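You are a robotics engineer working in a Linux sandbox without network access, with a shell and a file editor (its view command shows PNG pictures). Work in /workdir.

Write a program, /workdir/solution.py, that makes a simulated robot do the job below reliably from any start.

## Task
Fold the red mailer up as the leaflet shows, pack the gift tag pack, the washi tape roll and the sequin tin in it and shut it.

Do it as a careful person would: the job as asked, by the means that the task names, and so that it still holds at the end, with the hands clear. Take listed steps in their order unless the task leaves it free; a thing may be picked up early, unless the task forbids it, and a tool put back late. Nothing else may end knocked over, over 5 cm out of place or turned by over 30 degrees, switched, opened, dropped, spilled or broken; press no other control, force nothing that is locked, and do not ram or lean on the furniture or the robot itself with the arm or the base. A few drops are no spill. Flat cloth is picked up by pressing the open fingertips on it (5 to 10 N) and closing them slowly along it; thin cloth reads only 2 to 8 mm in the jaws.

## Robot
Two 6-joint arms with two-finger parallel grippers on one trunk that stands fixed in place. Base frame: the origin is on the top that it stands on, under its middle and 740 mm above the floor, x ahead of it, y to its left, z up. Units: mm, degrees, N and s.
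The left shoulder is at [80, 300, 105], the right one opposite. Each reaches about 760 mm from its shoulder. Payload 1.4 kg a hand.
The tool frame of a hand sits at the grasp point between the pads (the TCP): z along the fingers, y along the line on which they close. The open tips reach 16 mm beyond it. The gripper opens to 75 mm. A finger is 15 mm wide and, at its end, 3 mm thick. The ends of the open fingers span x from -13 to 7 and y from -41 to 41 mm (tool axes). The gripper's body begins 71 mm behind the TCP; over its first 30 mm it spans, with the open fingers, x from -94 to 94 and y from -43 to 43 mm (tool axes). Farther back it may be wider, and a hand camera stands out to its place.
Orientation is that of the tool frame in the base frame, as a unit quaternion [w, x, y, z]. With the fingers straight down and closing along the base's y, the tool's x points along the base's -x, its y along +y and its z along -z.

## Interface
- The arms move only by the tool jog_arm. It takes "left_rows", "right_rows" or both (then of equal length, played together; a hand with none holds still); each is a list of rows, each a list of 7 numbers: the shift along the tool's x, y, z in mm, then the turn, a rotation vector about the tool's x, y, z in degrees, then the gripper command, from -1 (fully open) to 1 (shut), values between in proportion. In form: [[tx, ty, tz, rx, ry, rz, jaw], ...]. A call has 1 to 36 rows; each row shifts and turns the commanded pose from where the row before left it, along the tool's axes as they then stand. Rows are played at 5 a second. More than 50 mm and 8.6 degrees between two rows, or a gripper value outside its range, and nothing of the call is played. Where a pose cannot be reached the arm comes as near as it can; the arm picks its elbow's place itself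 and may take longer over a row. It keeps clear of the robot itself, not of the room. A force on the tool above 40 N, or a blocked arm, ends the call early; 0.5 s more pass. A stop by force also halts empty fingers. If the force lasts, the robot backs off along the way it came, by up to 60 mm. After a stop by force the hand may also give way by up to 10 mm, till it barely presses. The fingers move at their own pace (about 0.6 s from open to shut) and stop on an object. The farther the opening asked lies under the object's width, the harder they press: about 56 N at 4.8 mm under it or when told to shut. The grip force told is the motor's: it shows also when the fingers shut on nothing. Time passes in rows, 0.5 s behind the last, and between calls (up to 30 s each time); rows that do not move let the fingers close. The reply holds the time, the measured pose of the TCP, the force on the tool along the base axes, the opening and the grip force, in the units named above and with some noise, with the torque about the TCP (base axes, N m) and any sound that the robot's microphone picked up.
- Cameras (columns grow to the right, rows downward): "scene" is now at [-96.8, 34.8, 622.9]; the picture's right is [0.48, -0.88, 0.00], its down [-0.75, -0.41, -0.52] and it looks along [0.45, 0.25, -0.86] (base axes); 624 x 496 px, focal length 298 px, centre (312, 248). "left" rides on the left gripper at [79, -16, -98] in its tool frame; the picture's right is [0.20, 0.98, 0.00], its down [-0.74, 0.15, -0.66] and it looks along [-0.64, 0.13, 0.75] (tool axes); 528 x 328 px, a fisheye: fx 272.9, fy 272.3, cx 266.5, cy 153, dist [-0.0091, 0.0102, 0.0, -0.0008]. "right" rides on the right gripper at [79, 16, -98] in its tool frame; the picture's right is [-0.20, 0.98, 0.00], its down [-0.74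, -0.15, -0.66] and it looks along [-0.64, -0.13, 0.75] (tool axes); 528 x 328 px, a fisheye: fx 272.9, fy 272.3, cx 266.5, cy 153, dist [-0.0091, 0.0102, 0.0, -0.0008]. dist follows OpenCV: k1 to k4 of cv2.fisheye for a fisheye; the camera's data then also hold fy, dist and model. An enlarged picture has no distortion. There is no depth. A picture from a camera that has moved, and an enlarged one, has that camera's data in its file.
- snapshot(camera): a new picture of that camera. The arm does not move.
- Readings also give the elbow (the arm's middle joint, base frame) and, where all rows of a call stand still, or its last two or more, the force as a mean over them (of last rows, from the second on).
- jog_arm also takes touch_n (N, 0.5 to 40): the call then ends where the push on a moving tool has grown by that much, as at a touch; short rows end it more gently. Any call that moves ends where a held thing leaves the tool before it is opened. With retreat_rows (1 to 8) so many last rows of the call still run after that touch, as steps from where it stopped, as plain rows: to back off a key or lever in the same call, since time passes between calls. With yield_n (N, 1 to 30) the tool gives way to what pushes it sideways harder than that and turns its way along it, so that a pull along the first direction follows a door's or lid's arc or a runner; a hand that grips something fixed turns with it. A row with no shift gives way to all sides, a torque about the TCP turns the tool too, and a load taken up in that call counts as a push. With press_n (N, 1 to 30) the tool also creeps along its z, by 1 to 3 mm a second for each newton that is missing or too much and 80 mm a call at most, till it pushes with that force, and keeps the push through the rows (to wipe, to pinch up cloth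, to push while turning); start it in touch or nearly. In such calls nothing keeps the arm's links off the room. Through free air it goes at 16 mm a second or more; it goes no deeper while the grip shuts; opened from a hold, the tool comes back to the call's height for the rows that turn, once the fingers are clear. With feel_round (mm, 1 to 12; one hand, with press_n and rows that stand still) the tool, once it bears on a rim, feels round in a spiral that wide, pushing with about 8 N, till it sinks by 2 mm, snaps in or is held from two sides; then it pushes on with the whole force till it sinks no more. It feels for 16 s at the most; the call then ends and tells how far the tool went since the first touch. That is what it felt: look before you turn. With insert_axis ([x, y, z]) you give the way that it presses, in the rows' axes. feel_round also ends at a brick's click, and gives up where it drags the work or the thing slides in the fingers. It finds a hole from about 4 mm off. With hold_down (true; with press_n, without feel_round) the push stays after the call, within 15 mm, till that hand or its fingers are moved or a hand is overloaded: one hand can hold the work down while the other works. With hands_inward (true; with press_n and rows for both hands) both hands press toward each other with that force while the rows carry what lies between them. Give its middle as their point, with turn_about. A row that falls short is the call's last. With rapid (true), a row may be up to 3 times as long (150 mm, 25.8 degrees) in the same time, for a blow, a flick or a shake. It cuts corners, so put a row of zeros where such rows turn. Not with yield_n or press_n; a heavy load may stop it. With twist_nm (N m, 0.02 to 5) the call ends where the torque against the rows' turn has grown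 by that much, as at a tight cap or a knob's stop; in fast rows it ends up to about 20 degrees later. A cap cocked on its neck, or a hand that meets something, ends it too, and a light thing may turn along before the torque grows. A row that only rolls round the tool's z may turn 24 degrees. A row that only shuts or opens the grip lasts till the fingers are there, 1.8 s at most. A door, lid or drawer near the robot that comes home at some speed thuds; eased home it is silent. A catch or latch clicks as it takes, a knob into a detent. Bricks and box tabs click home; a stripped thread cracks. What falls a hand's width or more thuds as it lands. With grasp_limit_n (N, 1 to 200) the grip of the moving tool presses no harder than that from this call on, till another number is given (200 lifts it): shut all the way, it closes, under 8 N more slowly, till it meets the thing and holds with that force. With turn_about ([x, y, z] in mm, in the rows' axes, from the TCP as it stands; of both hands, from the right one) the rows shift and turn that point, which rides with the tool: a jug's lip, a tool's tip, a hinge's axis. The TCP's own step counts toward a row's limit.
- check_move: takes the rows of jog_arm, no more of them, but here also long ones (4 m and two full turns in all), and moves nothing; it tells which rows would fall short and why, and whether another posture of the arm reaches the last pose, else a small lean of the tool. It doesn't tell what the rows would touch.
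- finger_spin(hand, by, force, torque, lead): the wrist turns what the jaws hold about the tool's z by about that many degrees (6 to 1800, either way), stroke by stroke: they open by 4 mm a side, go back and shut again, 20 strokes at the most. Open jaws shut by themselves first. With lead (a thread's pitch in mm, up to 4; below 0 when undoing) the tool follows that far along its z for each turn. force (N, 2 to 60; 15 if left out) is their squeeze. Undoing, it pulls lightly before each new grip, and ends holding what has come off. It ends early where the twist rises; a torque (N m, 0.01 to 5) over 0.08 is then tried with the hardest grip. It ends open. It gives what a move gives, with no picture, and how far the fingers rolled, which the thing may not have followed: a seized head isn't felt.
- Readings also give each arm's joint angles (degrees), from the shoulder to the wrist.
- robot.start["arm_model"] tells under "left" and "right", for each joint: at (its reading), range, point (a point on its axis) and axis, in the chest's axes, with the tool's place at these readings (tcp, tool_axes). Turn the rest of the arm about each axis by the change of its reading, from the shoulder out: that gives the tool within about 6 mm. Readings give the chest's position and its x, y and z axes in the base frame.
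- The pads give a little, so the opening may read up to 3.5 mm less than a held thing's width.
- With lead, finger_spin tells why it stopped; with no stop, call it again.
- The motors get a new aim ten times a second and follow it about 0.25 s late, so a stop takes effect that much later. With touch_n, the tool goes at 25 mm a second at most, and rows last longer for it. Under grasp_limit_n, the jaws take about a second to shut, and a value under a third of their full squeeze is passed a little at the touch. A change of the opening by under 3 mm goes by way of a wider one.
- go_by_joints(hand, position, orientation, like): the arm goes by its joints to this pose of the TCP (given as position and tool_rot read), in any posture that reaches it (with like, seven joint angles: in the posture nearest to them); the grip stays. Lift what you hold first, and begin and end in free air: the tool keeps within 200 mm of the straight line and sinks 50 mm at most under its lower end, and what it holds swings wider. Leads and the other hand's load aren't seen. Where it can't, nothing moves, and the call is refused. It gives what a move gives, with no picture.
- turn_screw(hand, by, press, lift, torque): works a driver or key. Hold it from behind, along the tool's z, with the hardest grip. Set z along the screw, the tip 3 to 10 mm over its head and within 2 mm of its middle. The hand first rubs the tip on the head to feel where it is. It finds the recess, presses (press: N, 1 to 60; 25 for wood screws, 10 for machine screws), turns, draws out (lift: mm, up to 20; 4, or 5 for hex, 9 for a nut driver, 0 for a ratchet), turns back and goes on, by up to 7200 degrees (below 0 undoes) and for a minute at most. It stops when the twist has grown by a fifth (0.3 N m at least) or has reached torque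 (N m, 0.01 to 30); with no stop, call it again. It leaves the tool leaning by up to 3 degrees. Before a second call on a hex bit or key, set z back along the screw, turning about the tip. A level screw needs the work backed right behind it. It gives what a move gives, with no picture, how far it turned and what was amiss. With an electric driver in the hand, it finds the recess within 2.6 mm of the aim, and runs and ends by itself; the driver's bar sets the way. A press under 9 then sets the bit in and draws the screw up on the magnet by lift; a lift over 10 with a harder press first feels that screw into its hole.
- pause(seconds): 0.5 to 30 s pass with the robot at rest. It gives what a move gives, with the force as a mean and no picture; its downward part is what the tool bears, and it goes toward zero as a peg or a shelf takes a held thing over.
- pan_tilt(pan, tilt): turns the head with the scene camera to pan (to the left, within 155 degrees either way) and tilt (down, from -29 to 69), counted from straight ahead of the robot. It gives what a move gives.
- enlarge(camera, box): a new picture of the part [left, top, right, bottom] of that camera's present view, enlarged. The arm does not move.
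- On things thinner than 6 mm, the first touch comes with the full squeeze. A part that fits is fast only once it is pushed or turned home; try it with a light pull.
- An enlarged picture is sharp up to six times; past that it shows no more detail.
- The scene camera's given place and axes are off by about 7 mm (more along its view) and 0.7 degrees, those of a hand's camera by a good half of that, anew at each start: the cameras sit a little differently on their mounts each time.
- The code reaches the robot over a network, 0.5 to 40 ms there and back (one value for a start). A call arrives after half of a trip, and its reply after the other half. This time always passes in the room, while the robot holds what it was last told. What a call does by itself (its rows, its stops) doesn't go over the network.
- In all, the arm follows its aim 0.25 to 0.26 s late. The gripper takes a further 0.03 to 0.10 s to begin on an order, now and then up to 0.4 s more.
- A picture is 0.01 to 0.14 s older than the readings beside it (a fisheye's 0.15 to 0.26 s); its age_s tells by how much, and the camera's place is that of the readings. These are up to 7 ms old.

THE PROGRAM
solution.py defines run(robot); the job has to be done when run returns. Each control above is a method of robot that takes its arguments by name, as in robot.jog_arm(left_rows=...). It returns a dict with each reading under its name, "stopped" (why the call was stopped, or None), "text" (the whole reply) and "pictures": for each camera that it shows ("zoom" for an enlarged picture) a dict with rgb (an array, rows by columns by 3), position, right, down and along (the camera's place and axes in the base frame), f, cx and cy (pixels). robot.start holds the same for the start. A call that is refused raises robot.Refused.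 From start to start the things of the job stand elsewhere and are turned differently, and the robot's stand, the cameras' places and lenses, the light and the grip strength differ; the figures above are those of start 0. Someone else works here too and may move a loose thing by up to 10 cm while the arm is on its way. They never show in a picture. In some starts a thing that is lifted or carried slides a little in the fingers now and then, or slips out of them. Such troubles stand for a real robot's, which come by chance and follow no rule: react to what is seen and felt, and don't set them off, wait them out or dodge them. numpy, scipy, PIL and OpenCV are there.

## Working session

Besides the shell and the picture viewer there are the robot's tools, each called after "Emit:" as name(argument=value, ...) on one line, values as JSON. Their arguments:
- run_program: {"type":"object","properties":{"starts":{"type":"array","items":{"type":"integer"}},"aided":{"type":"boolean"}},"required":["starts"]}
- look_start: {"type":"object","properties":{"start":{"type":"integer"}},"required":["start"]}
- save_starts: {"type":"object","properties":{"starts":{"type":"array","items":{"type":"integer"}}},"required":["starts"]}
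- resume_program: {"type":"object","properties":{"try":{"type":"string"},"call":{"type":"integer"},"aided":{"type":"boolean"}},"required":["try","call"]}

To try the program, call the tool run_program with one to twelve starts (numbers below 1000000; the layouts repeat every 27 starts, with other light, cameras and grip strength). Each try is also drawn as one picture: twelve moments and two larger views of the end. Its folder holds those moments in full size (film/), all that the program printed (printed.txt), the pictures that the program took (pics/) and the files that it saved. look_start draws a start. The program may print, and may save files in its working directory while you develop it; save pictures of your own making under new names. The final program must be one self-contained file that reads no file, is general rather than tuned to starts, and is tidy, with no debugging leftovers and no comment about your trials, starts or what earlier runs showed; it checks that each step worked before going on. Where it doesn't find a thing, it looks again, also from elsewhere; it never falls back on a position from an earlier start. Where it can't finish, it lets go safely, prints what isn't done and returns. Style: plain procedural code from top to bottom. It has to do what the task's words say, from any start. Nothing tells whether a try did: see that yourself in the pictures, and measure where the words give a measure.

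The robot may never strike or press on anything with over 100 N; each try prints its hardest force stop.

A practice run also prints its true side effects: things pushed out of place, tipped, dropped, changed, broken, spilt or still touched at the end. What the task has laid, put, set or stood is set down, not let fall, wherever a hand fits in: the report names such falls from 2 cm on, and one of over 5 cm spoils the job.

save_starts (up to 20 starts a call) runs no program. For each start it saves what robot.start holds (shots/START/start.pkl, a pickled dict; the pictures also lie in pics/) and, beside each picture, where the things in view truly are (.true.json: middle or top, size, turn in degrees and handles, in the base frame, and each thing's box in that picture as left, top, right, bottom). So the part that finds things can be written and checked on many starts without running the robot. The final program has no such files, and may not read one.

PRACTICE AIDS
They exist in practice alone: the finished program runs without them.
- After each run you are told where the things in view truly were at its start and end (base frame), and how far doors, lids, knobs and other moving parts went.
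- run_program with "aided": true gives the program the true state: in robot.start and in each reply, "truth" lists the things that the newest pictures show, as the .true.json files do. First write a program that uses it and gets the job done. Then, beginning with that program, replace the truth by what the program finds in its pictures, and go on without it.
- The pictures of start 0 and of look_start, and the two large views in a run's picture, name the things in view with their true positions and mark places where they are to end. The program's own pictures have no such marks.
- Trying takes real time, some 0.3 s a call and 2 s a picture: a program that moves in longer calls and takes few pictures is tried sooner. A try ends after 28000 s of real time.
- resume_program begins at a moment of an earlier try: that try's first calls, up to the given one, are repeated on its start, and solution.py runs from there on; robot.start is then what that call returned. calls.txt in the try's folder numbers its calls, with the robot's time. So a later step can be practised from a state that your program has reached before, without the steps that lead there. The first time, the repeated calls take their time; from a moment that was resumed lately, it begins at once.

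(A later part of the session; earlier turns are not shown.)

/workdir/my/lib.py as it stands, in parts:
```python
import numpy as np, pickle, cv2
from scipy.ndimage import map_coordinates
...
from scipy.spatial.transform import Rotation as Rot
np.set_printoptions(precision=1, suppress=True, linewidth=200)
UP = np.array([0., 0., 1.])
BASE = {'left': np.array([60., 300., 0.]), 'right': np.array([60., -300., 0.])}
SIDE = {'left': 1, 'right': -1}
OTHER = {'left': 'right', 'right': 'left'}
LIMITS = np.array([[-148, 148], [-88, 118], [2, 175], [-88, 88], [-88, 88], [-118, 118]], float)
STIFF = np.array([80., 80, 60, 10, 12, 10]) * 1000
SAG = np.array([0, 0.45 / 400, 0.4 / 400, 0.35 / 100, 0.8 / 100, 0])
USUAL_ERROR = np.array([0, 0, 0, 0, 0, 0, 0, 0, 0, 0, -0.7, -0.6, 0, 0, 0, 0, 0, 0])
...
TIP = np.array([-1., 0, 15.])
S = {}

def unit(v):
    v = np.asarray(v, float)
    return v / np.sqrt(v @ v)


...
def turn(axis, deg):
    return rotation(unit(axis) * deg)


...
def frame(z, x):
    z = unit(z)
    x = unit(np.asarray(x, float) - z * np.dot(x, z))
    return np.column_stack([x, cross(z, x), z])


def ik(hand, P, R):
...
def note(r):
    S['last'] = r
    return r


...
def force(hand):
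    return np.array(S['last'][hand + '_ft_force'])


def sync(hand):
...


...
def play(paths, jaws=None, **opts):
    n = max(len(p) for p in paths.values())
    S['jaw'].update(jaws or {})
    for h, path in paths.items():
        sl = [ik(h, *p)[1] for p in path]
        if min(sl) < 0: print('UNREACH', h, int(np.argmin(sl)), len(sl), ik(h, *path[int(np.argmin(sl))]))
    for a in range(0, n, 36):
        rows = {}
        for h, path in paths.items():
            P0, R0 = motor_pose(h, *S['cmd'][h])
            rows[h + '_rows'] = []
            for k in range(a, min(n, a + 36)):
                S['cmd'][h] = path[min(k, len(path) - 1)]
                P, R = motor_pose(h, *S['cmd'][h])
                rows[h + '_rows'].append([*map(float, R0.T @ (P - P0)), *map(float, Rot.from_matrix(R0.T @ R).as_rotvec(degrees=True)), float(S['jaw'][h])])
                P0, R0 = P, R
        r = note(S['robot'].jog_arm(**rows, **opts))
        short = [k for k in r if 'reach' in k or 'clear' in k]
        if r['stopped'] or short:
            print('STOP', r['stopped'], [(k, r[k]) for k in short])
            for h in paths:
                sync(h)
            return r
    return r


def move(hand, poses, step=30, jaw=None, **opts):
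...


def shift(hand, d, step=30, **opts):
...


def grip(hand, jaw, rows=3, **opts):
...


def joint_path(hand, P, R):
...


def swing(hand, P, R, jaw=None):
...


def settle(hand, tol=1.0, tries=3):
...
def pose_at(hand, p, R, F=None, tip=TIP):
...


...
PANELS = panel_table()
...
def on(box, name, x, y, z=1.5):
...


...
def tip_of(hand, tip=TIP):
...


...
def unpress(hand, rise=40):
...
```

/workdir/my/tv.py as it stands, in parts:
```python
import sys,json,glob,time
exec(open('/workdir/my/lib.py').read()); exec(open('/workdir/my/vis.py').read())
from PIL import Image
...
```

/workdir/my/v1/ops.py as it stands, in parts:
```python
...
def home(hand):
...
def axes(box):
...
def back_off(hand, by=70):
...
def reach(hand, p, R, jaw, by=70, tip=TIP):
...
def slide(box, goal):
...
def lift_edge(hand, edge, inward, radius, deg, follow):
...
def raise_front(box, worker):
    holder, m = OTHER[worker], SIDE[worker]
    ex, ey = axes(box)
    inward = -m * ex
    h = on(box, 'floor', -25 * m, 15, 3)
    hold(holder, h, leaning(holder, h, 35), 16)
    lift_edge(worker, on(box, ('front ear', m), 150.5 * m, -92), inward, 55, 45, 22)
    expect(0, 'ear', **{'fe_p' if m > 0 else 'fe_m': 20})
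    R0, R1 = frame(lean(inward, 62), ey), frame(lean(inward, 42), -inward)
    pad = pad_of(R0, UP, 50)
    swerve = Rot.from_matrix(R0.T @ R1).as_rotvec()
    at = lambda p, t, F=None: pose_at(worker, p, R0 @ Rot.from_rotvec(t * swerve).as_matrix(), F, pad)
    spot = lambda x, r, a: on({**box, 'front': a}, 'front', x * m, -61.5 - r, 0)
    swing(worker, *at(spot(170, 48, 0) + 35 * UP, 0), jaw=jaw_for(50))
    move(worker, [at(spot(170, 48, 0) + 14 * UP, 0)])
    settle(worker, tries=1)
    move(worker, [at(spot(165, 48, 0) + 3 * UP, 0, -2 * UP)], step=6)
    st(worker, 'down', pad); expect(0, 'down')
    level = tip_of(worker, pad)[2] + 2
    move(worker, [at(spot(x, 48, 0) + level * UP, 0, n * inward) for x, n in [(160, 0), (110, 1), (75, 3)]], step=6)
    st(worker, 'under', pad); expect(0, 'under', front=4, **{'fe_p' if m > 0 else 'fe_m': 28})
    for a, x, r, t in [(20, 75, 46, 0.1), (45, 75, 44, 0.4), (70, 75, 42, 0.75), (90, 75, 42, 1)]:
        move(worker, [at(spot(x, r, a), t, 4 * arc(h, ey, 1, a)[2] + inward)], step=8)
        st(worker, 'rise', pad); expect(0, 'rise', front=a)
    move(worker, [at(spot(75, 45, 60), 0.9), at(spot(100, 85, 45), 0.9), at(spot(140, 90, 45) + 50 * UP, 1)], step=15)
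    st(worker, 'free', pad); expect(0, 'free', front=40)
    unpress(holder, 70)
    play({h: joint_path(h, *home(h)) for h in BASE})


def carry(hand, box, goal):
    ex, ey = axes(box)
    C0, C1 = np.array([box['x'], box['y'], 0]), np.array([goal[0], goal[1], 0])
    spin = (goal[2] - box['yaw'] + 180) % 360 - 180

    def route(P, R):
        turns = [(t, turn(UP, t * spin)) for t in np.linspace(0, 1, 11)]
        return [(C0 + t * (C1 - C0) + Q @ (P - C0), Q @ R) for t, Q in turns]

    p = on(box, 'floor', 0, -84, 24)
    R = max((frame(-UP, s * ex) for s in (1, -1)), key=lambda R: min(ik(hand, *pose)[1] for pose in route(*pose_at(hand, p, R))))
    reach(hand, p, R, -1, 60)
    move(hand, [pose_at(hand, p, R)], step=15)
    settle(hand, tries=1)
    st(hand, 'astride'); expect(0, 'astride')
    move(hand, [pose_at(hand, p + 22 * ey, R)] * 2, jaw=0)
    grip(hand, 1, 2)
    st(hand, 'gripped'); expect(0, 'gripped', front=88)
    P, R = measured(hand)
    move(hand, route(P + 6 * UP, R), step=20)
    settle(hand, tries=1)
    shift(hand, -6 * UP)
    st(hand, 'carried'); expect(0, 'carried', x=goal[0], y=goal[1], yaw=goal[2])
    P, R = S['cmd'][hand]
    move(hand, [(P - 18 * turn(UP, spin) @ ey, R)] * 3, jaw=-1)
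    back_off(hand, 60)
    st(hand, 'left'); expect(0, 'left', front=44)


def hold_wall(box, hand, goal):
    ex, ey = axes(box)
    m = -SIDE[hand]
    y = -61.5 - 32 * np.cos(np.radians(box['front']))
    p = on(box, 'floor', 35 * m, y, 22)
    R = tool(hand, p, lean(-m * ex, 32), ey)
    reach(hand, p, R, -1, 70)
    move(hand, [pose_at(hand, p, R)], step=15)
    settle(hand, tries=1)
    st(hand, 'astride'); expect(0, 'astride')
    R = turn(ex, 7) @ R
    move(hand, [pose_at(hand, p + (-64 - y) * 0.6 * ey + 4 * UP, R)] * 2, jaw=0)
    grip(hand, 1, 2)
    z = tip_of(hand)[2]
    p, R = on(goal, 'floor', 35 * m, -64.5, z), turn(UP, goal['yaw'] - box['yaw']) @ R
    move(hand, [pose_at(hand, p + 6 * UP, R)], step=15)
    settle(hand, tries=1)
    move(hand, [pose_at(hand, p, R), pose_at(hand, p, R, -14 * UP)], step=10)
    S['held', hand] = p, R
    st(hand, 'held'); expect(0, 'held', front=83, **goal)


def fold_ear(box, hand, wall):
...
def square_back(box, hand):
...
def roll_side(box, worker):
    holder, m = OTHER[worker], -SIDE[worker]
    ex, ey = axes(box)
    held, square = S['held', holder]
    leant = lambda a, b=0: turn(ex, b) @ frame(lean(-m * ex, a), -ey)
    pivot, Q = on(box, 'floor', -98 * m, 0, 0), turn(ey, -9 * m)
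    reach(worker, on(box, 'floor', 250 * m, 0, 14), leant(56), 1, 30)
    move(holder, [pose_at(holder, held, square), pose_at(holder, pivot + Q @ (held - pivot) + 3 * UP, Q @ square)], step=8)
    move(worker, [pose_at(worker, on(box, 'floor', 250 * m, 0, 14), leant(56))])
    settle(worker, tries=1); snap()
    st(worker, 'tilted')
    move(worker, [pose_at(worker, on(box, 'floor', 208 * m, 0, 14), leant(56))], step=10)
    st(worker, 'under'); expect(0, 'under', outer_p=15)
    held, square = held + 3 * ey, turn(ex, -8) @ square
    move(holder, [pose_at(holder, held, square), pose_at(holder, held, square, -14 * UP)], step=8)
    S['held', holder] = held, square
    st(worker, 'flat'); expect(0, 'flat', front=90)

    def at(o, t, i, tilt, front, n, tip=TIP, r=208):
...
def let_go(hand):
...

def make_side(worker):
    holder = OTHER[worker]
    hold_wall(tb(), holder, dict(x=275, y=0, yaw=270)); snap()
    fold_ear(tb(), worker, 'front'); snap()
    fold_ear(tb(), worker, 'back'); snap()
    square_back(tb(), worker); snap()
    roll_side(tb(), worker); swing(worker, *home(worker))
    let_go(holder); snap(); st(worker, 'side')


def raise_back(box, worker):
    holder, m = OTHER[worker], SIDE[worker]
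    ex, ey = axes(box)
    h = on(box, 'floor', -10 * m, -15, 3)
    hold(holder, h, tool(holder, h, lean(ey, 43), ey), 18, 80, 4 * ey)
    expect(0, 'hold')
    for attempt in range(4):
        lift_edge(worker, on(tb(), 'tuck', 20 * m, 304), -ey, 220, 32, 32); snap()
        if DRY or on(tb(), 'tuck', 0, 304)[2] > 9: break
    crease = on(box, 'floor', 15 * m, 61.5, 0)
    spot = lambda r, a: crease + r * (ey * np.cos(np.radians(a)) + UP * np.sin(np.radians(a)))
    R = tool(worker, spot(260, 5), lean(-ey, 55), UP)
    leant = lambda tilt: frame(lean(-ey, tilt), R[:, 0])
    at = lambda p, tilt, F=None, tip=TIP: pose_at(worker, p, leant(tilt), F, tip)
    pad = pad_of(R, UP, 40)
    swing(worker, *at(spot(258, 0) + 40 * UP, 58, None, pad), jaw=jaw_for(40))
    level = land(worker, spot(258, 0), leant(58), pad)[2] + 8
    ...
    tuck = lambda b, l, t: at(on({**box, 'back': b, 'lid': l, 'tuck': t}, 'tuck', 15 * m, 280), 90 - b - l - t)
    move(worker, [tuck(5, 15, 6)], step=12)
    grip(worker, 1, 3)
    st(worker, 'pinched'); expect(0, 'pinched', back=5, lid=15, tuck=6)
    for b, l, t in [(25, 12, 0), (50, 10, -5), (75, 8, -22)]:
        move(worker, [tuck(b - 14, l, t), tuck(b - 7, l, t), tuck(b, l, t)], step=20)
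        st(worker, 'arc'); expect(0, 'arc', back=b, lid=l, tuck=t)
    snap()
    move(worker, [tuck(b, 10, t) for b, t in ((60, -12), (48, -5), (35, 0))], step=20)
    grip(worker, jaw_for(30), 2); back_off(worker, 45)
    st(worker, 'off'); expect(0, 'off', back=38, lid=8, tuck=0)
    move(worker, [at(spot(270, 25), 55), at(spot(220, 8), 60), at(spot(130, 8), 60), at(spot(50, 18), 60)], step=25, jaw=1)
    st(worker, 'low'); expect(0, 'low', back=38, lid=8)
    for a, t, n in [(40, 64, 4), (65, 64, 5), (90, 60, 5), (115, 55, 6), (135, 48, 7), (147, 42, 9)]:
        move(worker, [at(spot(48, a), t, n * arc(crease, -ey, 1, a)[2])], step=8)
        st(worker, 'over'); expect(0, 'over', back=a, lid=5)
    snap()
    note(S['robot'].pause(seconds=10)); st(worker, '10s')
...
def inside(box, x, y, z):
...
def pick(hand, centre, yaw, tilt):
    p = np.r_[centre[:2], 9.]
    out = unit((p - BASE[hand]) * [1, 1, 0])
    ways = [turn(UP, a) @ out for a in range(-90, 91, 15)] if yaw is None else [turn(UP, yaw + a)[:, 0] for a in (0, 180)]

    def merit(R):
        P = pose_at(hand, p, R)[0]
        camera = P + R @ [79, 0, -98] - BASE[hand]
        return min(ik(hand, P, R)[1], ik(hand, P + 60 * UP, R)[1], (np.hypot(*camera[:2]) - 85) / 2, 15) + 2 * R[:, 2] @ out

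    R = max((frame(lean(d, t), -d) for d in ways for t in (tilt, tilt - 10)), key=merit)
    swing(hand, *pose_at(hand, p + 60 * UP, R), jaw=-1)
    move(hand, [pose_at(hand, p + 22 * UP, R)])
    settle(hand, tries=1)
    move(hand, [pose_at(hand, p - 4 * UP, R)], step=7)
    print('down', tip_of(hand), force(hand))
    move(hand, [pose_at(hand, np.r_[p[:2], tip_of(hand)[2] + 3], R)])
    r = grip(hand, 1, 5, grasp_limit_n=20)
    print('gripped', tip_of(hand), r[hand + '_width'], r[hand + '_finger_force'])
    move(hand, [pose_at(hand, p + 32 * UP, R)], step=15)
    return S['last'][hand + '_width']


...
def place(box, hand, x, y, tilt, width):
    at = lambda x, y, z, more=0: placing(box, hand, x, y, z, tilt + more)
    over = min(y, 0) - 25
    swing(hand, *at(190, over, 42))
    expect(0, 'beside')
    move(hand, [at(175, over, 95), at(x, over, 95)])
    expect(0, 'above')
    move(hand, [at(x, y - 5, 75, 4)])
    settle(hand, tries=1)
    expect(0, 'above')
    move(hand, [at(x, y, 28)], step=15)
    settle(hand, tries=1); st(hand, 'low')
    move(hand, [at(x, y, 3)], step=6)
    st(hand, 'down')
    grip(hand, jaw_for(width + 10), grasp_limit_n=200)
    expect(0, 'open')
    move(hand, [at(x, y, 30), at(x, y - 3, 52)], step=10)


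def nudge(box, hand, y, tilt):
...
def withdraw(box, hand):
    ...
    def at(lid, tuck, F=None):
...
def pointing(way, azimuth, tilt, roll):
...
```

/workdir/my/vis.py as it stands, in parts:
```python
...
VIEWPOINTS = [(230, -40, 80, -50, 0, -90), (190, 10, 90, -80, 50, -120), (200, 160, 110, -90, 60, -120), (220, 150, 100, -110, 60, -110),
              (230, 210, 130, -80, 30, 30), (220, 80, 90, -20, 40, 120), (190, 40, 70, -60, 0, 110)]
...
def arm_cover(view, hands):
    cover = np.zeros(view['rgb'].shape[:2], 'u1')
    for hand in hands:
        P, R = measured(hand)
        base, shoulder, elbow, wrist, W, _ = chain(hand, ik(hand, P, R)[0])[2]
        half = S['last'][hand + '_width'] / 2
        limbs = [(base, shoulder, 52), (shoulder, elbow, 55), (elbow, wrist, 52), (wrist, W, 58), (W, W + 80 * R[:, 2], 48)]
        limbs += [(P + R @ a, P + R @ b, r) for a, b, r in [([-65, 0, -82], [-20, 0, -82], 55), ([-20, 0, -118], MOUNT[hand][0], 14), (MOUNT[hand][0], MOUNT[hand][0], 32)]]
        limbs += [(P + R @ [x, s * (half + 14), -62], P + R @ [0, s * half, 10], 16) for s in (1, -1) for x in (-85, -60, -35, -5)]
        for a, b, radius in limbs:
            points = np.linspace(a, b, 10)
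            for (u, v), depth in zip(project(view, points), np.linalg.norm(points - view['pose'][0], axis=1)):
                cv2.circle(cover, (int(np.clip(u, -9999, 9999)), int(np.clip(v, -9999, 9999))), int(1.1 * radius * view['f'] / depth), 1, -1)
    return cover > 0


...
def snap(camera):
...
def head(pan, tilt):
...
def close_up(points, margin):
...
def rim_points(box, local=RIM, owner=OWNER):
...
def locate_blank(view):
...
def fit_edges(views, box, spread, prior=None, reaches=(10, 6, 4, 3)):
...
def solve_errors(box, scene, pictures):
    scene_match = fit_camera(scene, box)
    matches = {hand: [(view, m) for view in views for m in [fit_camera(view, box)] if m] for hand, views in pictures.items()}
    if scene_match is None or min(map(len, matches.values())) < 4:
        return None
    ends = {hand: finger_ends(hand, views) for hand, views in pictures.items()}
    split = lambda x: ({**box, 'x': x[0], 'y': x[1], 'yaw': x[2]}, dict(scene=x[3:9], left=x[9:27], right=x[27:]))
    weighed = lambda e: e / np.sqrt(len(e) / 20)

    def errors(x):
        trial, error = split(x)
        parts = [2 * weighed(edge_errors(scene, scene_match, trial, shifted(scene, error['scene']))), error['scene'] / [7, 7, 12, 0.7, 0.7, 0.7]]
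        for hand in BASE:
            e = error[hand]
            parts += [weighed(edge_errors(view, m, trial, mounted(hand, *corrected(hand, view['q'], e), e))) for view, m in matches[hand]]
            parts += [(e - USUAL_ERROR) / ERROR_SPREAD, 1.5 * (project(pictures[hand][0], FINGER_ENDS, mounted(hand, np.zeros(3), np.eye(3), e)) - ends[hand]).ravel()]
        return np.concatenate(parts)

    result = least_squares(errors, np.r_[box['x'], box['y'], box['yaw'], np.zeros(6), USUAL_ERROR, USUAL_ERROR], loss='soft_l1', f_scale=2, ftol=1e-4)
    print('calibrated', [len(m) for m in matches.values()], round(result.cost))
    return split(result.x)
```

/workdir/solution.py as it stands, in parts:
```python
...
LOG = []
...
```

View /workdir/my/o.png

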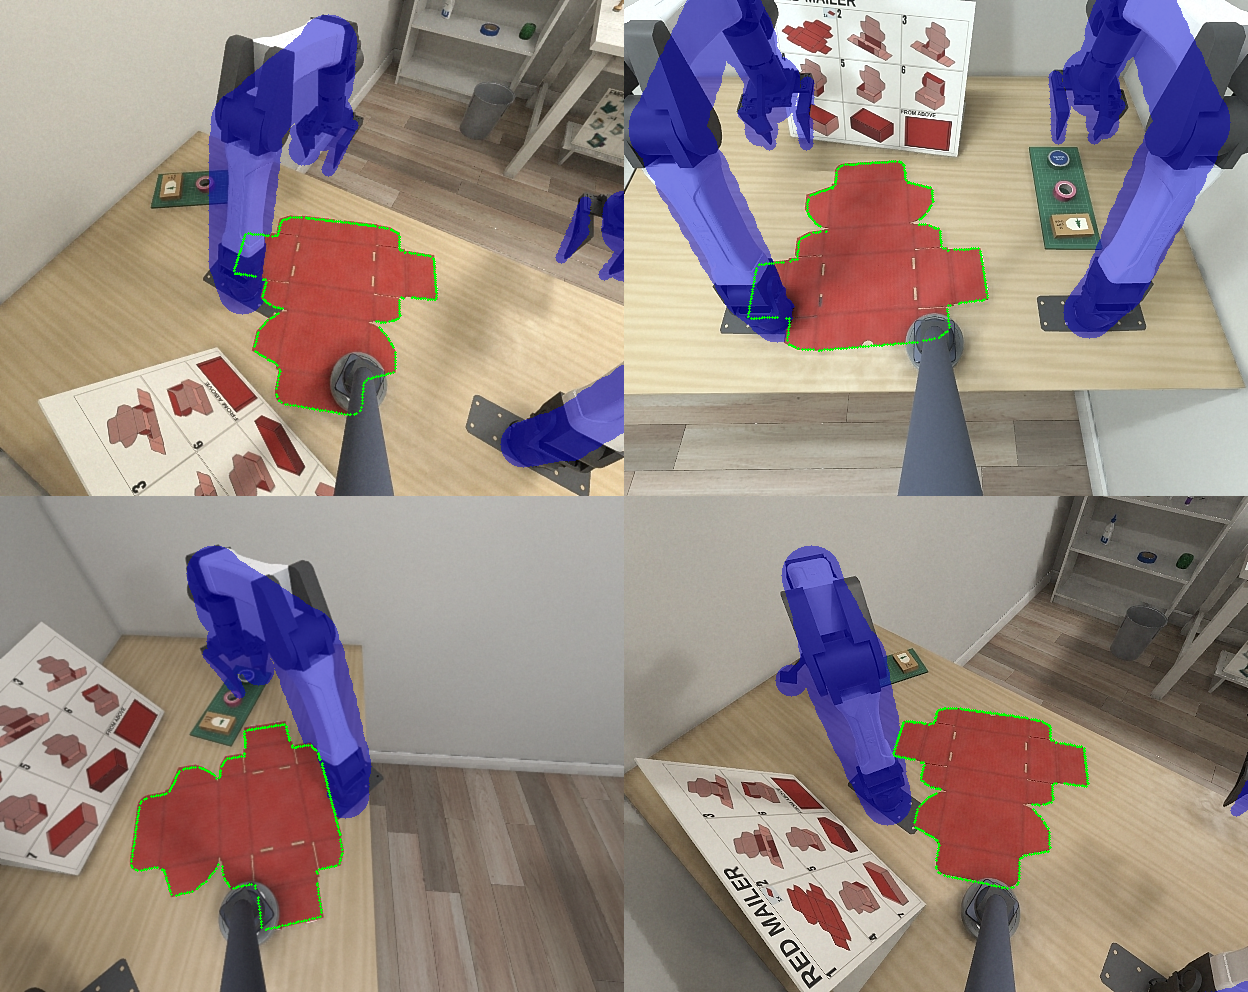

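```bash
cd /workdir; for f in e15 e16 e17 e18; do echo "## $f"; cat my/$f.py; done; for r in 033 048 049 057 058; do echo "#### $r"; tail -8 runs/${r}_start0/solution.py | cut -c1-200; cut -c1-150 runs/${r}_start0/printed.txt | head -70; done
```

```text
## e15
def run(robot):
    begin(robot); snap(); W="left"; expect(0,"",back=83,lid=4)
    carry(W,tb(),(285,60,228)); snap()
    carry(W,tb(),(285,0,270)); swing(W,*home(W)); snap(); st(W,'B')
    stand_front(tb(),'right'); swing('right',*home('right')); snap(); st(W,'end')
    dump()
## e16
def run(robot):
    begin(robot); snap(); expect(0,"",back=75,lid=3,front=45,x=315,y=0,yaw=271)
    hold_wall(tb(),'left',dict(x=275,y=0,yaw=270)); snap(); st('left','held')
    fold_ear(tb(),'right','front'); snap()
    fold_ear(tb(),'right','back'); swing('right',*home('right')); snap(); st('right','end'); zoom(on(tb(),'floor',60,0,30),70)
    dump()
## e17
def run(robot):
    begin(robot); snap(); expect(0,"",back=66,lid=3,front=82,fe_p=97,be_p=85)
    square_back(tb(),'right'); snap(); roll_side(tb(),'right'); swing('right',*home('right')); snap(); st('right','end'); zoom(on(tb(),'floor',60,0,30),70)
    dump()
## e18
def run(robot):
    begin(robot); snap(); let_go('left'); snap(); st('left','let go')
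    make_side('left'); zoom(on(tb(),'floor',0,0,60),80)
    dump()
#### 033
    W='right' if b['yaw']<=90 else 'left'
    raise_front(b,W); snap()
    take_wall(tb(),W,0); snap()
    carry(W,tb(),(270,115*SIDE[W],90+90*SIDE[W]))
    grip(W,jaw_for(75)); back_off(W,60); snap(); st(W,'opt3'); expect(0,'',front=40)
    raise_back(tb(),OTHER[W])
    swing(OTHER[W],*home(OTHER[W])); unpress(W,15); back_off(W,80); snap(); st(W,'end')
    dump()
hold r -29,16,3 F -0,1,19 (240,38,102) 
push l 150,-90,1 F 6,2,3 (240,38,102) 
lifted l 113,-96,46 F 1,-0,-0 (240,38,102) fe+10
set l 177,-89,59 F -1,-2,0 (240,38,102) fe+10
down l 168,-112,1 F 3,0,2 (240,38,102) fe+10
under l 87,-111,2 F 7,-2,0 (244,35,100) F8 fe+24
rise l 86,-109,9 F 2,-2,-5 (244,35,100) F15 fe+27
rise l 89,-97,24 F 5,-5,-3 (243,35,100) F38 fe+27
rise l 89,-76,36 F 5,-4,-1 (243,35,100) F70 fe+17
rise l 89,-62,38 F 3,-8,-0 (243,35,100) F90 fe+12
free l 148,-116,107 F -1,1,-1 (243,35,100) F44 fe+12
astride l -1,-83,24 F 0,-0,1 (243,35,100) F44 fe+12
gripped l 1,-64,23 F 0,-1,2 (237,33,99) F84 fe+12
carried l 1,-65,26 F -2,1,2 (269,113,-180 t3 z5) F81 B3 fe+12
opt3 l 7,-88,80 F 0,0,-0 (270,98,180) F44 fe+12
hold l 25,-29,2 F -0,1,11 (271,89,-180) F33 fe+12
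push r -41,300,1 F 0,7,4 (271,89,-180) F32 fe+12
lifted r -45,225,158 F 2,1,-2 (271,90,-180) F32 fe+12
set r -38,329,66 F -3,-1,1 (271,90,-180) F32 fe+12
under r -41,303,9 F 0,20,11 (271,94,-179) F32 fe+12
up r -39,138,206 F -1,2,1 (272,97,-178) F33 fe+12
set r -31,319,74 F -0,-1,1 (272,97,-178) F33 L8 T32 fe+12
upright r -42,47,62 F 1,0,1 (272,97,-178) F33 L8 T32 fe+12
over r -41,25,53 F 2,1,-0 (272,96,-178) F33 L8 T32 fe+12
over r -38,21,36 F 2,2,1 (272,96,-178) F33 L8 T32 fe+12
over r -39,20,24 F 3,2,1 (271,96,-178) F33 L8 T32 fe+12
30s r -38,18,24 F 1,1,0 (271,95,-178) F32 L8 T32 fe+12
free r -35,198,93 F 0,-1,-1 (271,95,-178) F32 L8 T33 fe+12
end l 28,-84,66 F 1,0,-1 (271,95,-178) F34 L8 T33 fe+12
#### 048
    note(S['robot'].pause(seconds=10)); st(worker, '10s')
    move(worker, [at(spot(r, a), t) for r, a, t in [(52, 115, 52), (55, 85, 58), (75, 55, 60), (140, 30, 55)]], step=15)
    st(worker, 'free'); expect(0, 'free', back=80)
def run(robot):
    begin(robot); snap(); W='left'
    raise_back(tb(),OTHER[W])
    swing(OTHER[W],*home(OTHER[W])); unpress(W,15); back_off(W,80); snap(); st(W,'end')
    dump()
hold l 10,-27,1 F -2,-4,19 (270,90,180) F34 fe+12
push r -15,299,2 F -1,7,6 (270,90,180) F34 fe+12
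lifted r -14,257,118 F 1,9,2 (270,90,180) F34 B2 L38 T7 fe+12
set r -12,320,114 F -1,-2,-1 (270,90,180) F34 L9 fe+12
under r -13,274,14 F 0,1,0 (270,90,180) F34 L9 fe+12
pinched r -12,260,62 F -1,-1,-1 (270,90,180) F34 B2 L18 T7 fe+12
arc r -12,235,115 F 0,-2,-4 (270,89,180) F34 B14 L24 fe+12
arc r -11,180,174 F 3,0,-6 (270,88,-180 t2 z4) F34 B34 L26 T-4 fe+12
arc r -9,117,201 F 4,4,-6 (270,87,180) F34 B60 L22 T-15 fe+12
off r -12,246,177 F 3,-1,-1 (271,87,-180) F34 B22 L14 fe+12
low r -7,102,21 F 1,1,-1 (271,93,-176) F34 B36 L21 fe+12
over r -9,93,33 F -0,3,-2 (271,92,-176) F34 B44 L15 fe+12
over r -9,81,41 F 1,5,-5 (271,92,-176) F34 B67 L15 fe+12
over r -9,59,44 F 0,4,-5 (271,92,-176) F34 B100 L15 fe+12
over r -9,43,37 F 2,8,0 (271,92,-176) F34 B126 L14 fe+12
over r -8,37,32 F 1,13,7 (271,92,-176) F34 B136 L2 fe+12 be+-3 be--3
over r -8,35,29 F 2,14,11 (271,92,-176) F34 B141 L-5 fe+12 be+-13 be--13
10s r -8,35,29 F 2,13,11 (271,93,-176) F34 B143 L-7 fe+12 be+-18 be--18
free r 1,177,64 F 0,-0,-1 (271,92,-176) F34 B129 L10 T-1 fe+12 be+-6 be--18
end l 11,-81,66 F 0,2,-3 (271,92,-176) F34 B83 L4 T-1 fe+12 be+-6 be--6
#### 049
    move(worker, [at(spot(r, a), t) for r, a, t in [(52, 115, 52), (55, 85, 58), (75, 55, 60), (140, 30, 55)]], step=15)
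    st(worker, 'free'); expect(0, 'free', back=80)
def run(robot):
    begin(robot); snap(); W="left"; expect(0,"",back=83,lid=4)
    carry(W,tb(),(285,60,228)); snap()
    carry(W,tb(),(285,0,270)); swing(W,*home(W)); snap(); st(W,'B')
    stand_front(tb(),'right'); swing('right',*home('right')); snap(); st(W,'end')
    dump()
astride l 1,-83,24 F 1,0,1 (271,92,-176) F34 B83 L4 T-1 fe+12 be+-6 be--6
gripped l -2,-67,42 F 0,-1,15 (274,70,-175) F84 B78 L3 T-1 fe+11 be+-6 be--6
carried l -3,-66,46 F 2,1,2 (303,44,-131 t1 z3) F82 B78 L3 T-1 fe+11 be+-6 be--6
left l -2,-114,97 F 0,-2,-1 (312,36,-131) F45 B77 L3 T-1 fe+11 be+-6 be--6
astride l -0,-87,22 F -0,0,1 (312,36,-131) F45 B77 L3 T-1 fe+11 be+-6 be--6
gripped l 2,-64,31 F 1,1,7 (320,25,-132) F86 B75 L3 T-1 fe+11 be+-6 be--6
carried l 3,-63,37 F 1,1,2 (299,-3,-90 t2 z4) F84 B76 L3 T-1 fe+11 be+-6 be--6
left l -1,-103,79 F -0,1,-1 (315,-2,-89) F46 B75 L3 T-1 fe+11 be+-6 be--6
B l -302,-27,120 F 0,2,2 (315,-2,-89) F46 B75 L3 T-1 fe+11 be+-6 be--6
hold l -49,8,0 F -0,0,22 (317,-3,-89) F46 B75 L3 T-1 fe+11 be+-6 be--6
by r 67,-128,29 F 0,1,1 (317,-3,-89) F46 B75 L3 T-1 fe+11 be+-6 be--6
edge r 65,-88,37 F 1,-4,1 (317,-3,-89) F73 B75 L3 T-1 fe+11 be+-6 be--6
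over r 64,-66,45 F -0,-5,-2 (320,-4,-87) F90 B74 L3 T-1 fe+11 be+-6 be--6
over r 64,-59,42 F 2,-10,4 (321,-4,-87) F102 B74 L3 T-1 fe+11 be+-6 be--6
over r 66,-63,25 F -0,-8,3 (326,-4,-84) F98 B74 L3 T-1 fe+11 be+-6 be--6
over r 69,-66,9 F -1,-5,3 (329,-5,-82) F96 B74 L3 T-1 fe+11 be+-6 be--6
8s r 70,-66,9 F -1,-4,4 (329,-5,-82) F96 B74 L3 T-1 fe+11 be+-6 be--6
free r 48,-122,56 F 1,2,0 (329,-5,-82) F54 B74 L3 T-1 fe+11 be+-6 be--6
end l -50,7,-0 F -2,1,21 (329,-5,-82) F54 B74 L3 T-1 fe+11 be+-6 be--5
#### 057
    show(grip(worker,1,4,grasp_limit_n=6),'6N')
    for z in (26,16,8):
        show(move(worker,[pose_at(worker,on(box,'floor',95*m,-3,z),R)],step=3),'down')
    snap(); zoom(on(box, 'floor', 80 * m, 0, 40), 60)
    grip(worker, jaw_for(40),grasp_limit_n=200); st(worker,'open'); back_off(worker, 80)
    st(worker, 'done')
    swing('right',*home('right')); snap(); st('right','end'); zoom(on(tb(),'floor',60,0,30),70)
    dump()
low r 83,-3,37 F -2,-0,-2 (269,3,-90) F91 B85 L3 T-1 fe+93 be+92 w+1 o+89 t+95 i+44 be--5 t-1 i-1
8N r 89,-3,37 F 1,0,0 (269,3,-90) F91 B86 L3 T-1 fe+93 be+92 w+1 o+90 t+98 i+62 be--5 t-1 i-1
    22.4 6.5 []
20N r 89,-3,37 F 1,-1,0 (269,3,-90) F91 B86 L3 T-1 fe+93 be+92 w+1 o+90 t+97 i+63 be--5 t-1 i-1
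    21.6 16.1 []
56N r 94,-2,39 F 4,-0,0 (269,4,-90) F91 B86 L3 T-1 fe+90 be+92 w+1 o+90 t+69 i+111 be--5 t-1 i-1
    8.7 55.8 []
6N r 94,-2,39 F 1,1,1 (269,4,-90) F91 B86 L3 T-1 fe+90 be+92 w+1 o+90 t+70 i+110 be--5 t-1 i-1
    9.4 8.8 []
down r 94,-2,38 F 1,-1,7 (269,4,-90) F91 B86 L3 T-1 fe+90 be+92 w+1 o+90 t+71 i+109 be--5 t-1 i-1
    9.5 10.3 []
down r 94,-1,34 F 3,-1,10 (269,4,-90) F91 B86 L3 T-1 fe+90 be+92 w+1 o+90 t+80 i+100 be--5 t-1 i-1
    9.8 6.7 [('heard', 'click, click')]
down r 94,1,28 F 3,-2,11 (269,4,-90) F91 B86 L3 T-1 fe+90 be+92 w+1 o+90 t+80 i+100 be--5 t-1 i-1
    9.8 6.7 []
open r 95,0,17 F -1,-0,2 (269,4,-90) F91 B86 L3 T-1 fe+90 be+92 w+1 o+90 t+80 i+99 be--5 t-1 i-1
done r 96,-37,79 F -0,-1,-0 (269,4,-90) F91 B86 L3 T-1 fe+90 be+92 w+1 o+90 t+80 i+99 be--5 t-1 i-1
end r 303,19,118 F -0,-1,-1 (269,4,-90) F91 B86 L3 T-1 fe+90 be+92 w+1 o+90 t+80 i+99 be--5 t-1 i-1
#### 058
    snap()
    note(S['robot'].pause(seconds=10)); st(worker, '10s')
    move(worker, [at(spot(r, a), t) for r, a, t in [(52, 115, 52), (55, 85, 58), (75, 55, 60), (140, 30, 55)]], step=15)
    st(worker, 'free'); expect(0, 'free', back=80)
def run(robot):
    begin(robot); snap(); let_go('left'); snap(); st('left','let go')
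    make_side('left'); zoom(on(tb(),'floor',0,0,60),80)
    dump()
let go l -300,15,118 F 0,0,0 (268,5,-90) F84 B86 L3 T-1 fe+90 be+92 w+1 o+90 t+80 i+99 be--5 t-1 i-1
astride r 35,-65,21 F 0,-1,1 (268,5,-90) F84 B86 L3 T-1 fe+90 be+92 w+1 o+90 t+80 i+99 be--5 t-1 i-1
held r 41,-70,18 F -2,0,16 (276,-1,-88 t3 z5) F84 B85 L2 T-1 fe+90 be+92 w+1 o+90 t+80 i+99 be--5 t-1 i-1
by l -143,-82,23 F 1,1,0 (276,-1,-88 t3 z5) F84 B85 L2 T-1 fe+90 be+92 w+1 o+90 t+80 i+99 be--5 t-1 i-1
ear l -124,-28,33 F -2,-1,0 (276,-1,-88 t3 z5) F84 B85 L2 T-1 fe+90 be+92 w+1 o+90 t+80 i+99 fe-59 be--5 t-1 i-1
ear l -89,-22,35 F -2,-0,-1 (276,-1,-88 t3 z5) F84 B85 L2 T-1 fe+90 be+92 w+1 o+90 t+80 i+99 fe-102 be--5 t-1 i-1
ear l -60,-50,26 F -1,2,1 (276,-1,-88 t4 z5) F84 B85 L2 T-1 fe+90 be+92 w+1 o+90 t+80 i+99 fe-160 be--5 t-1 i-1
5s l -60,-51,26 F 0,2,1 (276,-1,-88 t4 z5) F84 B85 L2 T-1 fe+90 be+92 w+1 o+90 t+80 i+99 fe-161 be--5 t-1 i-1
free l -169,-18,55 F 1,-0,-2 (276,-1,-88 t3 z5) F84 B85 L2 T-1 fe+90 be+92 w+1 o+90 t+80 i+99 fe-94 be--5 t-1 i-1
by l -141,86,25 F -0,1,1 (276,-2,-88 t3 z5) F84 B85 L2 T-1 fe+90 be+92 w+1 o+90 t+80 i+99 fe-94 be--5 t-1 i-1
ear l -124,25,29 F -2,3,0 (276,-1,-88 t4 z5) F84 B85 L2 T-1 fe+90 be+92 w+1 o+90 t+80 i+99 fe-94 be-58 t-1 i-1
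ear l -90,18,31 F -1,2,-1 (276,-2,-88 t3 z5) F84 B85 L2 T-1 fe+90 be+92 w+1 o+90 t+80 i+99 fe-94 be-101 i-1
ear l -60,43,35 F -2,-1,1 (276,-2,-88 t3 z5) F84 B85 L2 T-1 fe+90 be+92 w+1 o+90 t+80 i+99 fe-94 be-159 i-1
5s l -60,43,35 F -2,-1,-0 (276,-2,-88 t3 z5) F84 B85 L2 T-1 fe+90 be+92 w+1 o+90 t+80 i+99 fe-94 be-159 i-1
free l -168,-3,54 F 2,1,-2 (276,-2,-88 t3 z5) F84 B85 L2 T-1 fe+90 be+92 w+1 o+90 t+80 i+99 fe-94 be-93 i-1
behind l -80,105,39 F -1,1,0 (276,-2,-88 t3 z5) F84 B85 L2 T-1 fe+90 be+92 w+1 o+90 t+80 i+99 fe-94 be-93 i-1
square l -79,66,34 F -1,6,0 (275,-1,-87 t4 z5) F84 B91 L2 T-1 fe+90 be+92 w+1 o+90 t+80 i+99 fe-94 be-93 i-1
free l -145,87,46 F 2,-3,0 (275,-1,-87 t3 z5) F84 B91 L2 T-1 fe+90 be+92 w+1 o+90 t+80 i+99 fe-94 be-93 i-1
tilted l -252,-6,15 F -1,1,0 (277,-3,-88 t9 z22) F84 B91 L2 T-1 fe+90 be+92 w+1 o+90 t+80 i+99 fe-94 be-93
under l -210,-5,14 F -1,1,-0 (277,-3,-88 t9 z22) F84 B91 L2 T-1 fe+90 be+92 w+1 o+90 t+80 i+99 fe-94 be-93
flat l -209,-6,13 F -3,2,-2 (279,-1,-88) F87 B91 L2 T-1 fe+90 be+92 w+1 o+90 t+80 i+99 fe-94 be-93 o-10 t-6 i-5
roll l -174,-12,78 F -2,1,-0 (279,-1,-88) F87 B91 L2 T-1 fe+90 be+92 w+1 o+90 t+80 i+99 fe-94 be-93 o-41 t-8 i-7
roll l -94,-15,106 F -2,-0,-1 (279,-1,-88) F87 B91 L2 T-1 fe+90 be+92 w+1 o+90 t+80 i+99 fe-94 be-93 o-90 t-6 i-5
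roll l -61,-15,78 F -2,-1,0 (279,-1,-88) F87 B91 L2 T-1 fe+90 be+92 w+1 o+90 t+80 i+99 fe-94 be-93 o-90 t-71 i-12
open l -58,-13,77 F 2,1,2 (279,-1,-88) F87 B91 L2 T-1 fe+90 be+92 w+1 o+90 t+80 i+99 fe-94 be-93 o-83 t-84 i-9
comb l -47,-13,57 F -1,0,2 (279,-1,-88) F87 B91 L2 T-1 fe+90 be+92 w+1 o+90 t+80 i+99 fe-94 be-93 o-90 t-98 i-10
comb l -50,-13,44 F -1,-1,3 (280,-1,-88) F87 B91 L2 T-1 fe+90 be+92 w+1 o+90 t+80 i+99 fe-93 be-93 o-90 t-99 i-24
comb l -61,-12,33 F 2,1,3 (280,-1,-88) F87 B91 L2 T-1 fe+90 be+92 w+1 o+90 t+80 i+99 fe-93 be-93 o-90 t-98 i-43
squeeze l -95,-11,39 F -0,-1,1 (280,-2,-88) F87 B91 L2 T-1 fe+90 be+92 w+1 o+90 t+80 i+99 fe-90 be-90 o-90 t-69 i-111
drag l -95,-8,26 F -3,-1,9 (280,-2,-88) F87 B91 L2 T-1 fe+90 be+92 w+1 o+90 t+80 i+99 fe-90 be-90 o-90 t-82 i-99
click, click
done l -96,-51,86 F -0,1,-1 (280,-2,-88) F87 B91 L2 T-1 fe+90 be+92 w+1 o+90 t+80 i+99 fe-90 be-90 o-90 t-82 i-98
side l -301,18,120 F 1,0,0 (282,-3,-88) F87 B91 L2 T-1 fe+90 be+92 o+90 t+80 i+99 fe-90 be-90 o-90 t-82 i-98
```

```bash
cd /workdir; cat > my/dbg.py <<'EOF'
import copy, pickle
np.set_printoptions(precision=1, suppress=True, linewidth=200)
STATE=None; DRY=False
KNOWN = {}; LOG = []; VIEWS = []; LINES = []
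NAMES = {'front wall': 'front', 'back wall': 'back', 'lid': 'lid', 'tuck flap': 'tuck'}
for _s, _n in ((1, 'right '), (-1, 'left ')):
    for _a, _b in (('front ear', 'front ear'), ('back ear', 'back ear'), ('lid wing', 'wing'), ('outer wall', 'outer'), ('wall top', 'top'), ('inner wall', 'inner')):
        NAMES[_n + _a] = (_b, _s)
def learn(r):
    for t in r.get('truth') or []: KNOWN[t['name']] = t
def mine(p):
    a, b, d = S.get('gauge', (np.zeros(3), np.zeros(3), 0))
    return b + turn(UP, d) @ (np.array(p, float) - a)
def set_gauge(box):
    if 'red mailer' not in KNOWN: return
    m = KNOWN['red mailer']
    S['gauge'] = np.r_[m['centre'][:2], 0], np.array([box['x'], box['y'], 0]), ((box['yaw'] - m['yaw'] + 180) % 360 - 180) * 0.6
def tb():
    if 'red mailer' not in KNOWN: return S['box']
    m = KNOWN['red mailer']; c = mine(m['centre'])
    box = dict(x=c[0], y=c[1], yaw=(m['yaw'] + S.get('gauge', [0] * 3)[2] + 30) % 360 - 30)
    for n, k in NAMES.items():
        if 'red mailer ' + n in KNOWN: box[k] = KNOWN['red mailer ' + n]['now'] * (1 if isinstance(k, str) else 1)
    return box
def short(k): return k[0].upper() if isinstance(k, str) else ''.join(w[0] for w in k[0].split()) + '+-'[k[1] < 0]
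def show(b): return f"({b['x']:.0f},{b['y']:.0f},{b['yaw']:.0f}) " + ' '.join(f'{short(k)}{v:.0f}' for k, v in b.items() if k in PANELS and abs(v) > 2.5 and (isinstance(k, str) or k[0] == 'wing' or not 65 < b.get(('inner', k[1]), 0)))
def ts():
    m = KNOWN.get('red mailer')
    return show(tb()) + (f" tilt{m['tilt']:.0f}" if m and m['tilt'] > 1 else '')
def say(*a): LINES.append(' '.join(map(str, a)))
def state(): return copy.deepcopy({k: v for k, v in S.items() if k not in ('robot', 'last', 'scene', 'strict')})
def mark(tag):
    if LOG and tag: LOG[-1].setdefault('tags', []).append(tag); LOG[-1]['S'] = state(); LOG[-1]['known'] = dict(KNOWN)
def st(hand, tag='', tip=TIP):
    b = tb(); B = turn(UP, b['yaw'])
    i = lambda v: ','.join('%.0f' % a for a in v)
    mark(tag)
    say(tag, hand[0], i(B.T @ (tip_of(hand, tip) - [b['x'], b['y'], 0])), 'F', i(B.T @ force(hand)), 'w%.0f' % S['last'][hand + '_width'], ts())
class Spy:
    def __init__(s, robot): s.robot = robot; s.start = robot.start; s.Refused = robot.Refused
    def __getattr__(s, name):
        def call(**k):
            r = getattr(s.robot, name)(**k); learn(r)
            if 'left_position' in r: LOG.append(dict(clock=r.get('clock', 0), known=dict(KNOWN), r={k: v for k, v in r.items() if k not in ('pictures', 'text', 'truth')}))
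            if r.get('stopped') or [k for k in r if 'reach' in k]: say('STOP', r.get('stopped'), [r[k] for k in r if 'reach' in k])
            if r.get('heard'): say('HEARD', r['heard'])
            return r
        return call
def keep(tag, camera, view, **more):
    if not DRY: VIEWS.append(dict(tag=tag, camera=camera, picture={k: v for k, v in view.items() if k not in ('redness', 'hidden', 'vote', 'pose', 'q')}, last={k: v for k, v in S['last'].items() if k not in ('pictures', 'text', 'truth')},
                 error=dict(S['error']), truth=tb() if KNOWN else None, tilt=KNOWN.get('red mailer', {}).get('tilt'), items={n: (mine(k['centre']), k.get('yaw')) for n, k in KNOWN.items() if 'mailer' not in n}, **more))
def dump():
    pickle.dump(LOG, open('log.pkl', 'wb')); pickle.dump(VIEWS, open('views.pkl', 'wb')); open('lines.txt', 'w').write('\n'.join(LINES) + '\n')
def expect(*a, **k): pass
_begin = begin
def begin(robot):
    _begin(Spy(robot))
    if STATE: S.update(STATE[0]); KNOWN.update(STATE[1])
    learn(robot.start)
    if STATE: S['scene'] = snap('scene')
EOF
python3 - <<'EOF'
s=open('/workdir/my/lib.py').read()
s=s.replace("import numpy as np, pickle, cv2","import cv2\nimport numpy as np").replace("np.set_printoptions(precision=1, suppress=True, linewidth=200)\n","")
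s=s.replace("print('UNREACH'","say('UNREACH'")
s=s.replace('''        short = [k for k in r if 'reach' in k or 'clear' in k]
        if r['stopped'] or short:
            print('STOP', r['stopped'], [(k, r[k]) for k in short])
            for h in paths:
                sync(h)
            return r
''','''        if r['stopped']:
            for h in BASE:
                sync(h)
            raise Setback(r['stopped'])
''')
s=s.replace("def unit(v):","class Setback(Exception):\n    pass\n\n\ndef unit(v):",1)
open('/workdir/my/lib.py','w').write(s)
s=open('/workdir/my/vis.py').read()
s=s.replace("(shoulder, elbow, 55), (elbow, wrist, 52)","(shoulder, elbow, 55), (elbow, elbow + 70 * unit(elbow - shoulder), 66), (elbow + 45 * unit(elbow - shoulder), wrist, 54)")
s=s.replace("    print('calibrated'","    say('calibrated'")
open('/workdir/my/vis.py','w').write(s)
s=open('/workdir/my/ops.py').read()
s=s.replace("SIDE = {'left': 1, 'right': -1}\nOTHER = {'left': 'right', 'right': 'left'}\n\n\n","")
s=s.replace("print(","say(")
a=s.index('def carry('); b=s.index('def hold_wall(')
s=s[:a]+'''def carry(hand, box, goal):
    ex, ey = axes(box)
    C0, C1 = inside(box, 0, 0, 0), inside(goal, 0, -10, 0)
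    spin = (goal['yaw'] - box['yaw'] + 180) % 360 - 180

    def route(P, R):
        turns = [(t, turn(UP, t * spin)) for t in np.linspace(0, 1, 11)]
        return [(C0 + t * (C1 - C0) + Q @ (P - C0), Q @ R) for t, Q in turns]

    y = -61.5 - 30 * np.cos(np.radians(box['front']))
    p = inside(box, 0, y, 24)
    R = max((frame(-UP, s * ex) for s in (1, -1)), key=lambda R: min(ik(hand, *pose)[1] for pose in route(*pose_at(hand, p, R))))
    reach(hand, p, R, -1, 60)
    move(hand, [pose_at(hand, p, R)], step=15)
    settle(hand, tries=1)
    st(hand, 'astride'); expect(0, 'astride')
    move(hand, [pose_at(hand, inside(box, 0, -62, 24), R)] * 2, jaw=0)
    grip(hand, 1, 2)
    st(hand, 'gripped'); expect(0, 'gripped', front=88)
    p = inside(box, 0, -64, tip_of(hand)[2] + 6)
    move(hand, route(*pose_at(hand, p, R)), step=20)
    settle(hand, tries=1)
    shift(hand, -6 * UP)
    st(hand, 'carried'); expect(0, 'carried', **goal)
    P, R = S['cmd'][hand]
    move(hand, [(P - 18 * turn(UP, spin) @ ey, R)] * 3, jaw=-1)
    back_off(hand, 60)
    st(hand, 'left'); expect(0, 'left', front=44)


'''+s[b:]
a=s.index('def make_side('); b=s.index('def raise_back(')
s=s[:a]+s[b:]
s=s.replace("    settle(worker, tries=1); snap()\n","    settle(worker, tries=1)\n").replace("    snap()\n    move(worker, [tuck(b, 10, t)","    move(worker, [tuck(b, 10, t)").replace("    snap()\n    note(S['robot'].pause(seconds=10))","    note(S['robot'].pause(seconds=10))")
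s=s.replace("""        lift_edge(worker, on(tb(), 'tuck', 20 * m, 304), -ey, 220, 32, 32); snap()
        if DRY or on(tb(), 'tuck', 0, 304)[2] > 9: break""","""        lift_edge(worker, on(box, 'tuck', 20 * m, 304), -ey, 220, 32, 32)
        box = look('tuck lifted')
        if DRY or on(box, 'tuck', 0, 304)[2] > 9: break""")
s=s.replace("""    swing(hand, *pose_at(hand, p + 60 * UP, R), jaw=-1)
    move(hand, [pose_at(hand, p + 22 * UP, R)])""","""    reach(hand, p, R, -1, 85)
    note(S['robot'].pause(seconds=0.5)); keep('hover', hand, snap(hand))
    move(hand, [pose_at(hand, p + 22 * UP, R)])""")
s=s.replace("    move(hand, [at(x, y, 30), at(x, y - 3, 52)], step=10)","    move(hand, [at(x, y, 30), at(x, y - 3, 52)], step=10)")
open('/workdir/my/ops.py','w').write(s)
EOF
cat > my/main1.py <<'EOF'


BENCH = dict(x=275, y=0, yaw=270)


def go_home(*hands):
    play({h: joint_path(h, *home(h)) for h in hands or BASE})


def find_blank():
    score, box = locate_blank(snap('scene'))
    box, quality = fit_edges([close_up(rim_points(box), 12)], box, dict(x=20, y=20, yaw=10), reaches=(16, 10, 6, 3))
    say('blank', show(box), '%.2f %.2f' % (score, quality), 'true', ts())
    return box


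def calibrate(box):
    scene = close_up(rim_points(box), 12)
    pictures = {hand: [] for hand in BASE}
    for hand, m in SIDE.items():
        for x, y, z, azimuth, tilt, roll in VIEWPOINTS:
            swing(hand, *pose_at(hand, [x, m * y, z], pointing(np.array([1., 0, 0]), m * azimuth, tilt, m * roll)), jaw=-1)
            note(S['robot'].pause(seconds=0.5))
            pictures[hand].append(snap(hand)); keep('cal', hand, pictures[hand][-1])
        go_home(hand)
    keep('cal', 'scene', scene)
    box, S['error'] = solve_errors(box, scene, pictures)
    for hand in BASE:
        sync(hand)
    set_gauge(box); say(S['error'])
    return box


def look(tag):
    keep(tag, 'scene', close_up(rim_points(tb()), 25))
    mark(tag); say('LOOK', tag, ts())
    return tb()


def make_side(worker):
    holder = OTHER[worker]
    hold_wall(look('bench'), holder, BENCH)
    fold_ear(look('held'), worker, 'front')
    fold_ear(look('ear'), worker, 'back')
    square_back(look('ears'), worker)
    roll_side(look('squared'), worker); go_home(worker)
    let_go(holder)


def job():
    head(15, 62)
    go_home()
    for k in range(4):
        box = find_blank(); goal = np.array([np.clip(box['x'] + 10, 215, 255), 10])
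        if np.hypot(box['x'] - goal[0], box['y'] - goal[1]) < 40: break
        slide(box, goal); go_home()
    box = S['box'] = calibrate(box); mark('calibrated')
    W = 'right' if box['yaw'] <= 90 else 'left'; m = SIDE[W]
    raise_front(box, W)
    carry(W, look('front'), dict(x=270, y=95 * m, yaw=90 + 90 * m)); go_home(W)
    raise_back(look('sideways'), OTHER[W])
    go_home(OTHER[W]); unpress(W, 15); back_off(W, 80); go_home(W)
    carry(W, look('back'), dict(x=285, y=55 * m, yaw=90 + 138 * m))
    carry(W, look('turning'), dict(x=280, y=0, yaw=270)); go_home(W)
    make_side('right')
    make_side('left')
    look('erected')
    keep('items', 'scene', head(65, 58)); head(15, 62)
    for n, x, y, tilt in [('gift tag pack', 20, -4, 30), ('washi tape roll', -14, 25, 42), ('sequin tin', -30, -27, 18)]:
        k = KNOWN[n]
        w = pick('left', mine(k['centre']), k['yaw'] if 'pack' in n else None, min(tilt, 32))
        box = look('picked')
        place(box, 'left', x, y, tilt, w + 2)
        if 'pack' in n: nudge(box, 'left', y, tilt)
        withdraw(box, 'left'); look('placed')
        say(n, turn(UP, -tb()['yaw']) @ (mine(KNOWN[n]['centre']) - inside(tb(), 0, 0, 0)), KNOWN[n].get('tilt'))
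    go_home(); look('packed')


def run(robot):
    begin(robot)
    try:
        job()
    except Setback as e:
        print('SETBACK', e); look('setback')
    finally:
        dump()
EOF
cat > r.sh <<'EOF'
#!/bin/bash
# r.sh exp [run call]: build an experiment, optionally from a saved state, and dry-run it
cd /workdir; if [ -n "$2" ]; then python3 my/state.py $2 $3 > /tmp/state.py; else echo > /tmp/state.py; fi
./b.sh my/lib.py my/vis.py my/dbg.py /tmp/state.py my/ops.py my/$1.py; [ -n "$2" ] && python3 my/dry.py; python3 -m pyflakes solution.py 2>/dev/null | grep undefined; true
EOF
./r.sh main1; grep -n "snap()" my/ops.py; python3 - <<'EOF'
import ast,builtins
src=open('/workdir/solution.py').read(); import sys; sys.path.insert(0,'/workdir'); import solution as M, dis, types
def walk(c):
    for i in dis.get_instructions(c):
        if i.opname=='LOAD_GLOBAL' and not hasattr(M,i.argval) and not hasattr(builtins,i.argval): print('undefined',c.co_name,i.argval)
    for k in c.co_consts:
        if isinstance(k,types.CodeType): walk(k)
walk(compile(src,'s','exec'))
EOF
```

```text
471:    snap(); box = tb()
480:    snap()
485:    st(presser, 'in'); snap()
492:    note(S['robot'].pause(seconds=10)); snap(); st(presser, 'end')
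```

```bash
cd /workdir; cat > my/undef.py <<'EOF'
import builtins,sys,dis,types; sys.path.insert(0,'/workdir'); import solution as M
def walk(c):
    for i in dis.get_instructions(c):
        if i.opname=='LOAD_GLOBAL' and not hasattr(M,i.argval) and not hasattr(builtins,i.argval): print('undefined',c.co_name,i.argval)
    for k in c.co_consts:
        if isinstance(k,types.CodeType): walk(k)
walk(compile(open('/workdir/solution.py').read(),'s','exec'))
EOF
sed -i 's/python3 -m pyflakes solution.py 2>\/dev\/null | grep undefined; true/python3 my\/undef.py/' r.sh
```

```text
(no output)
```

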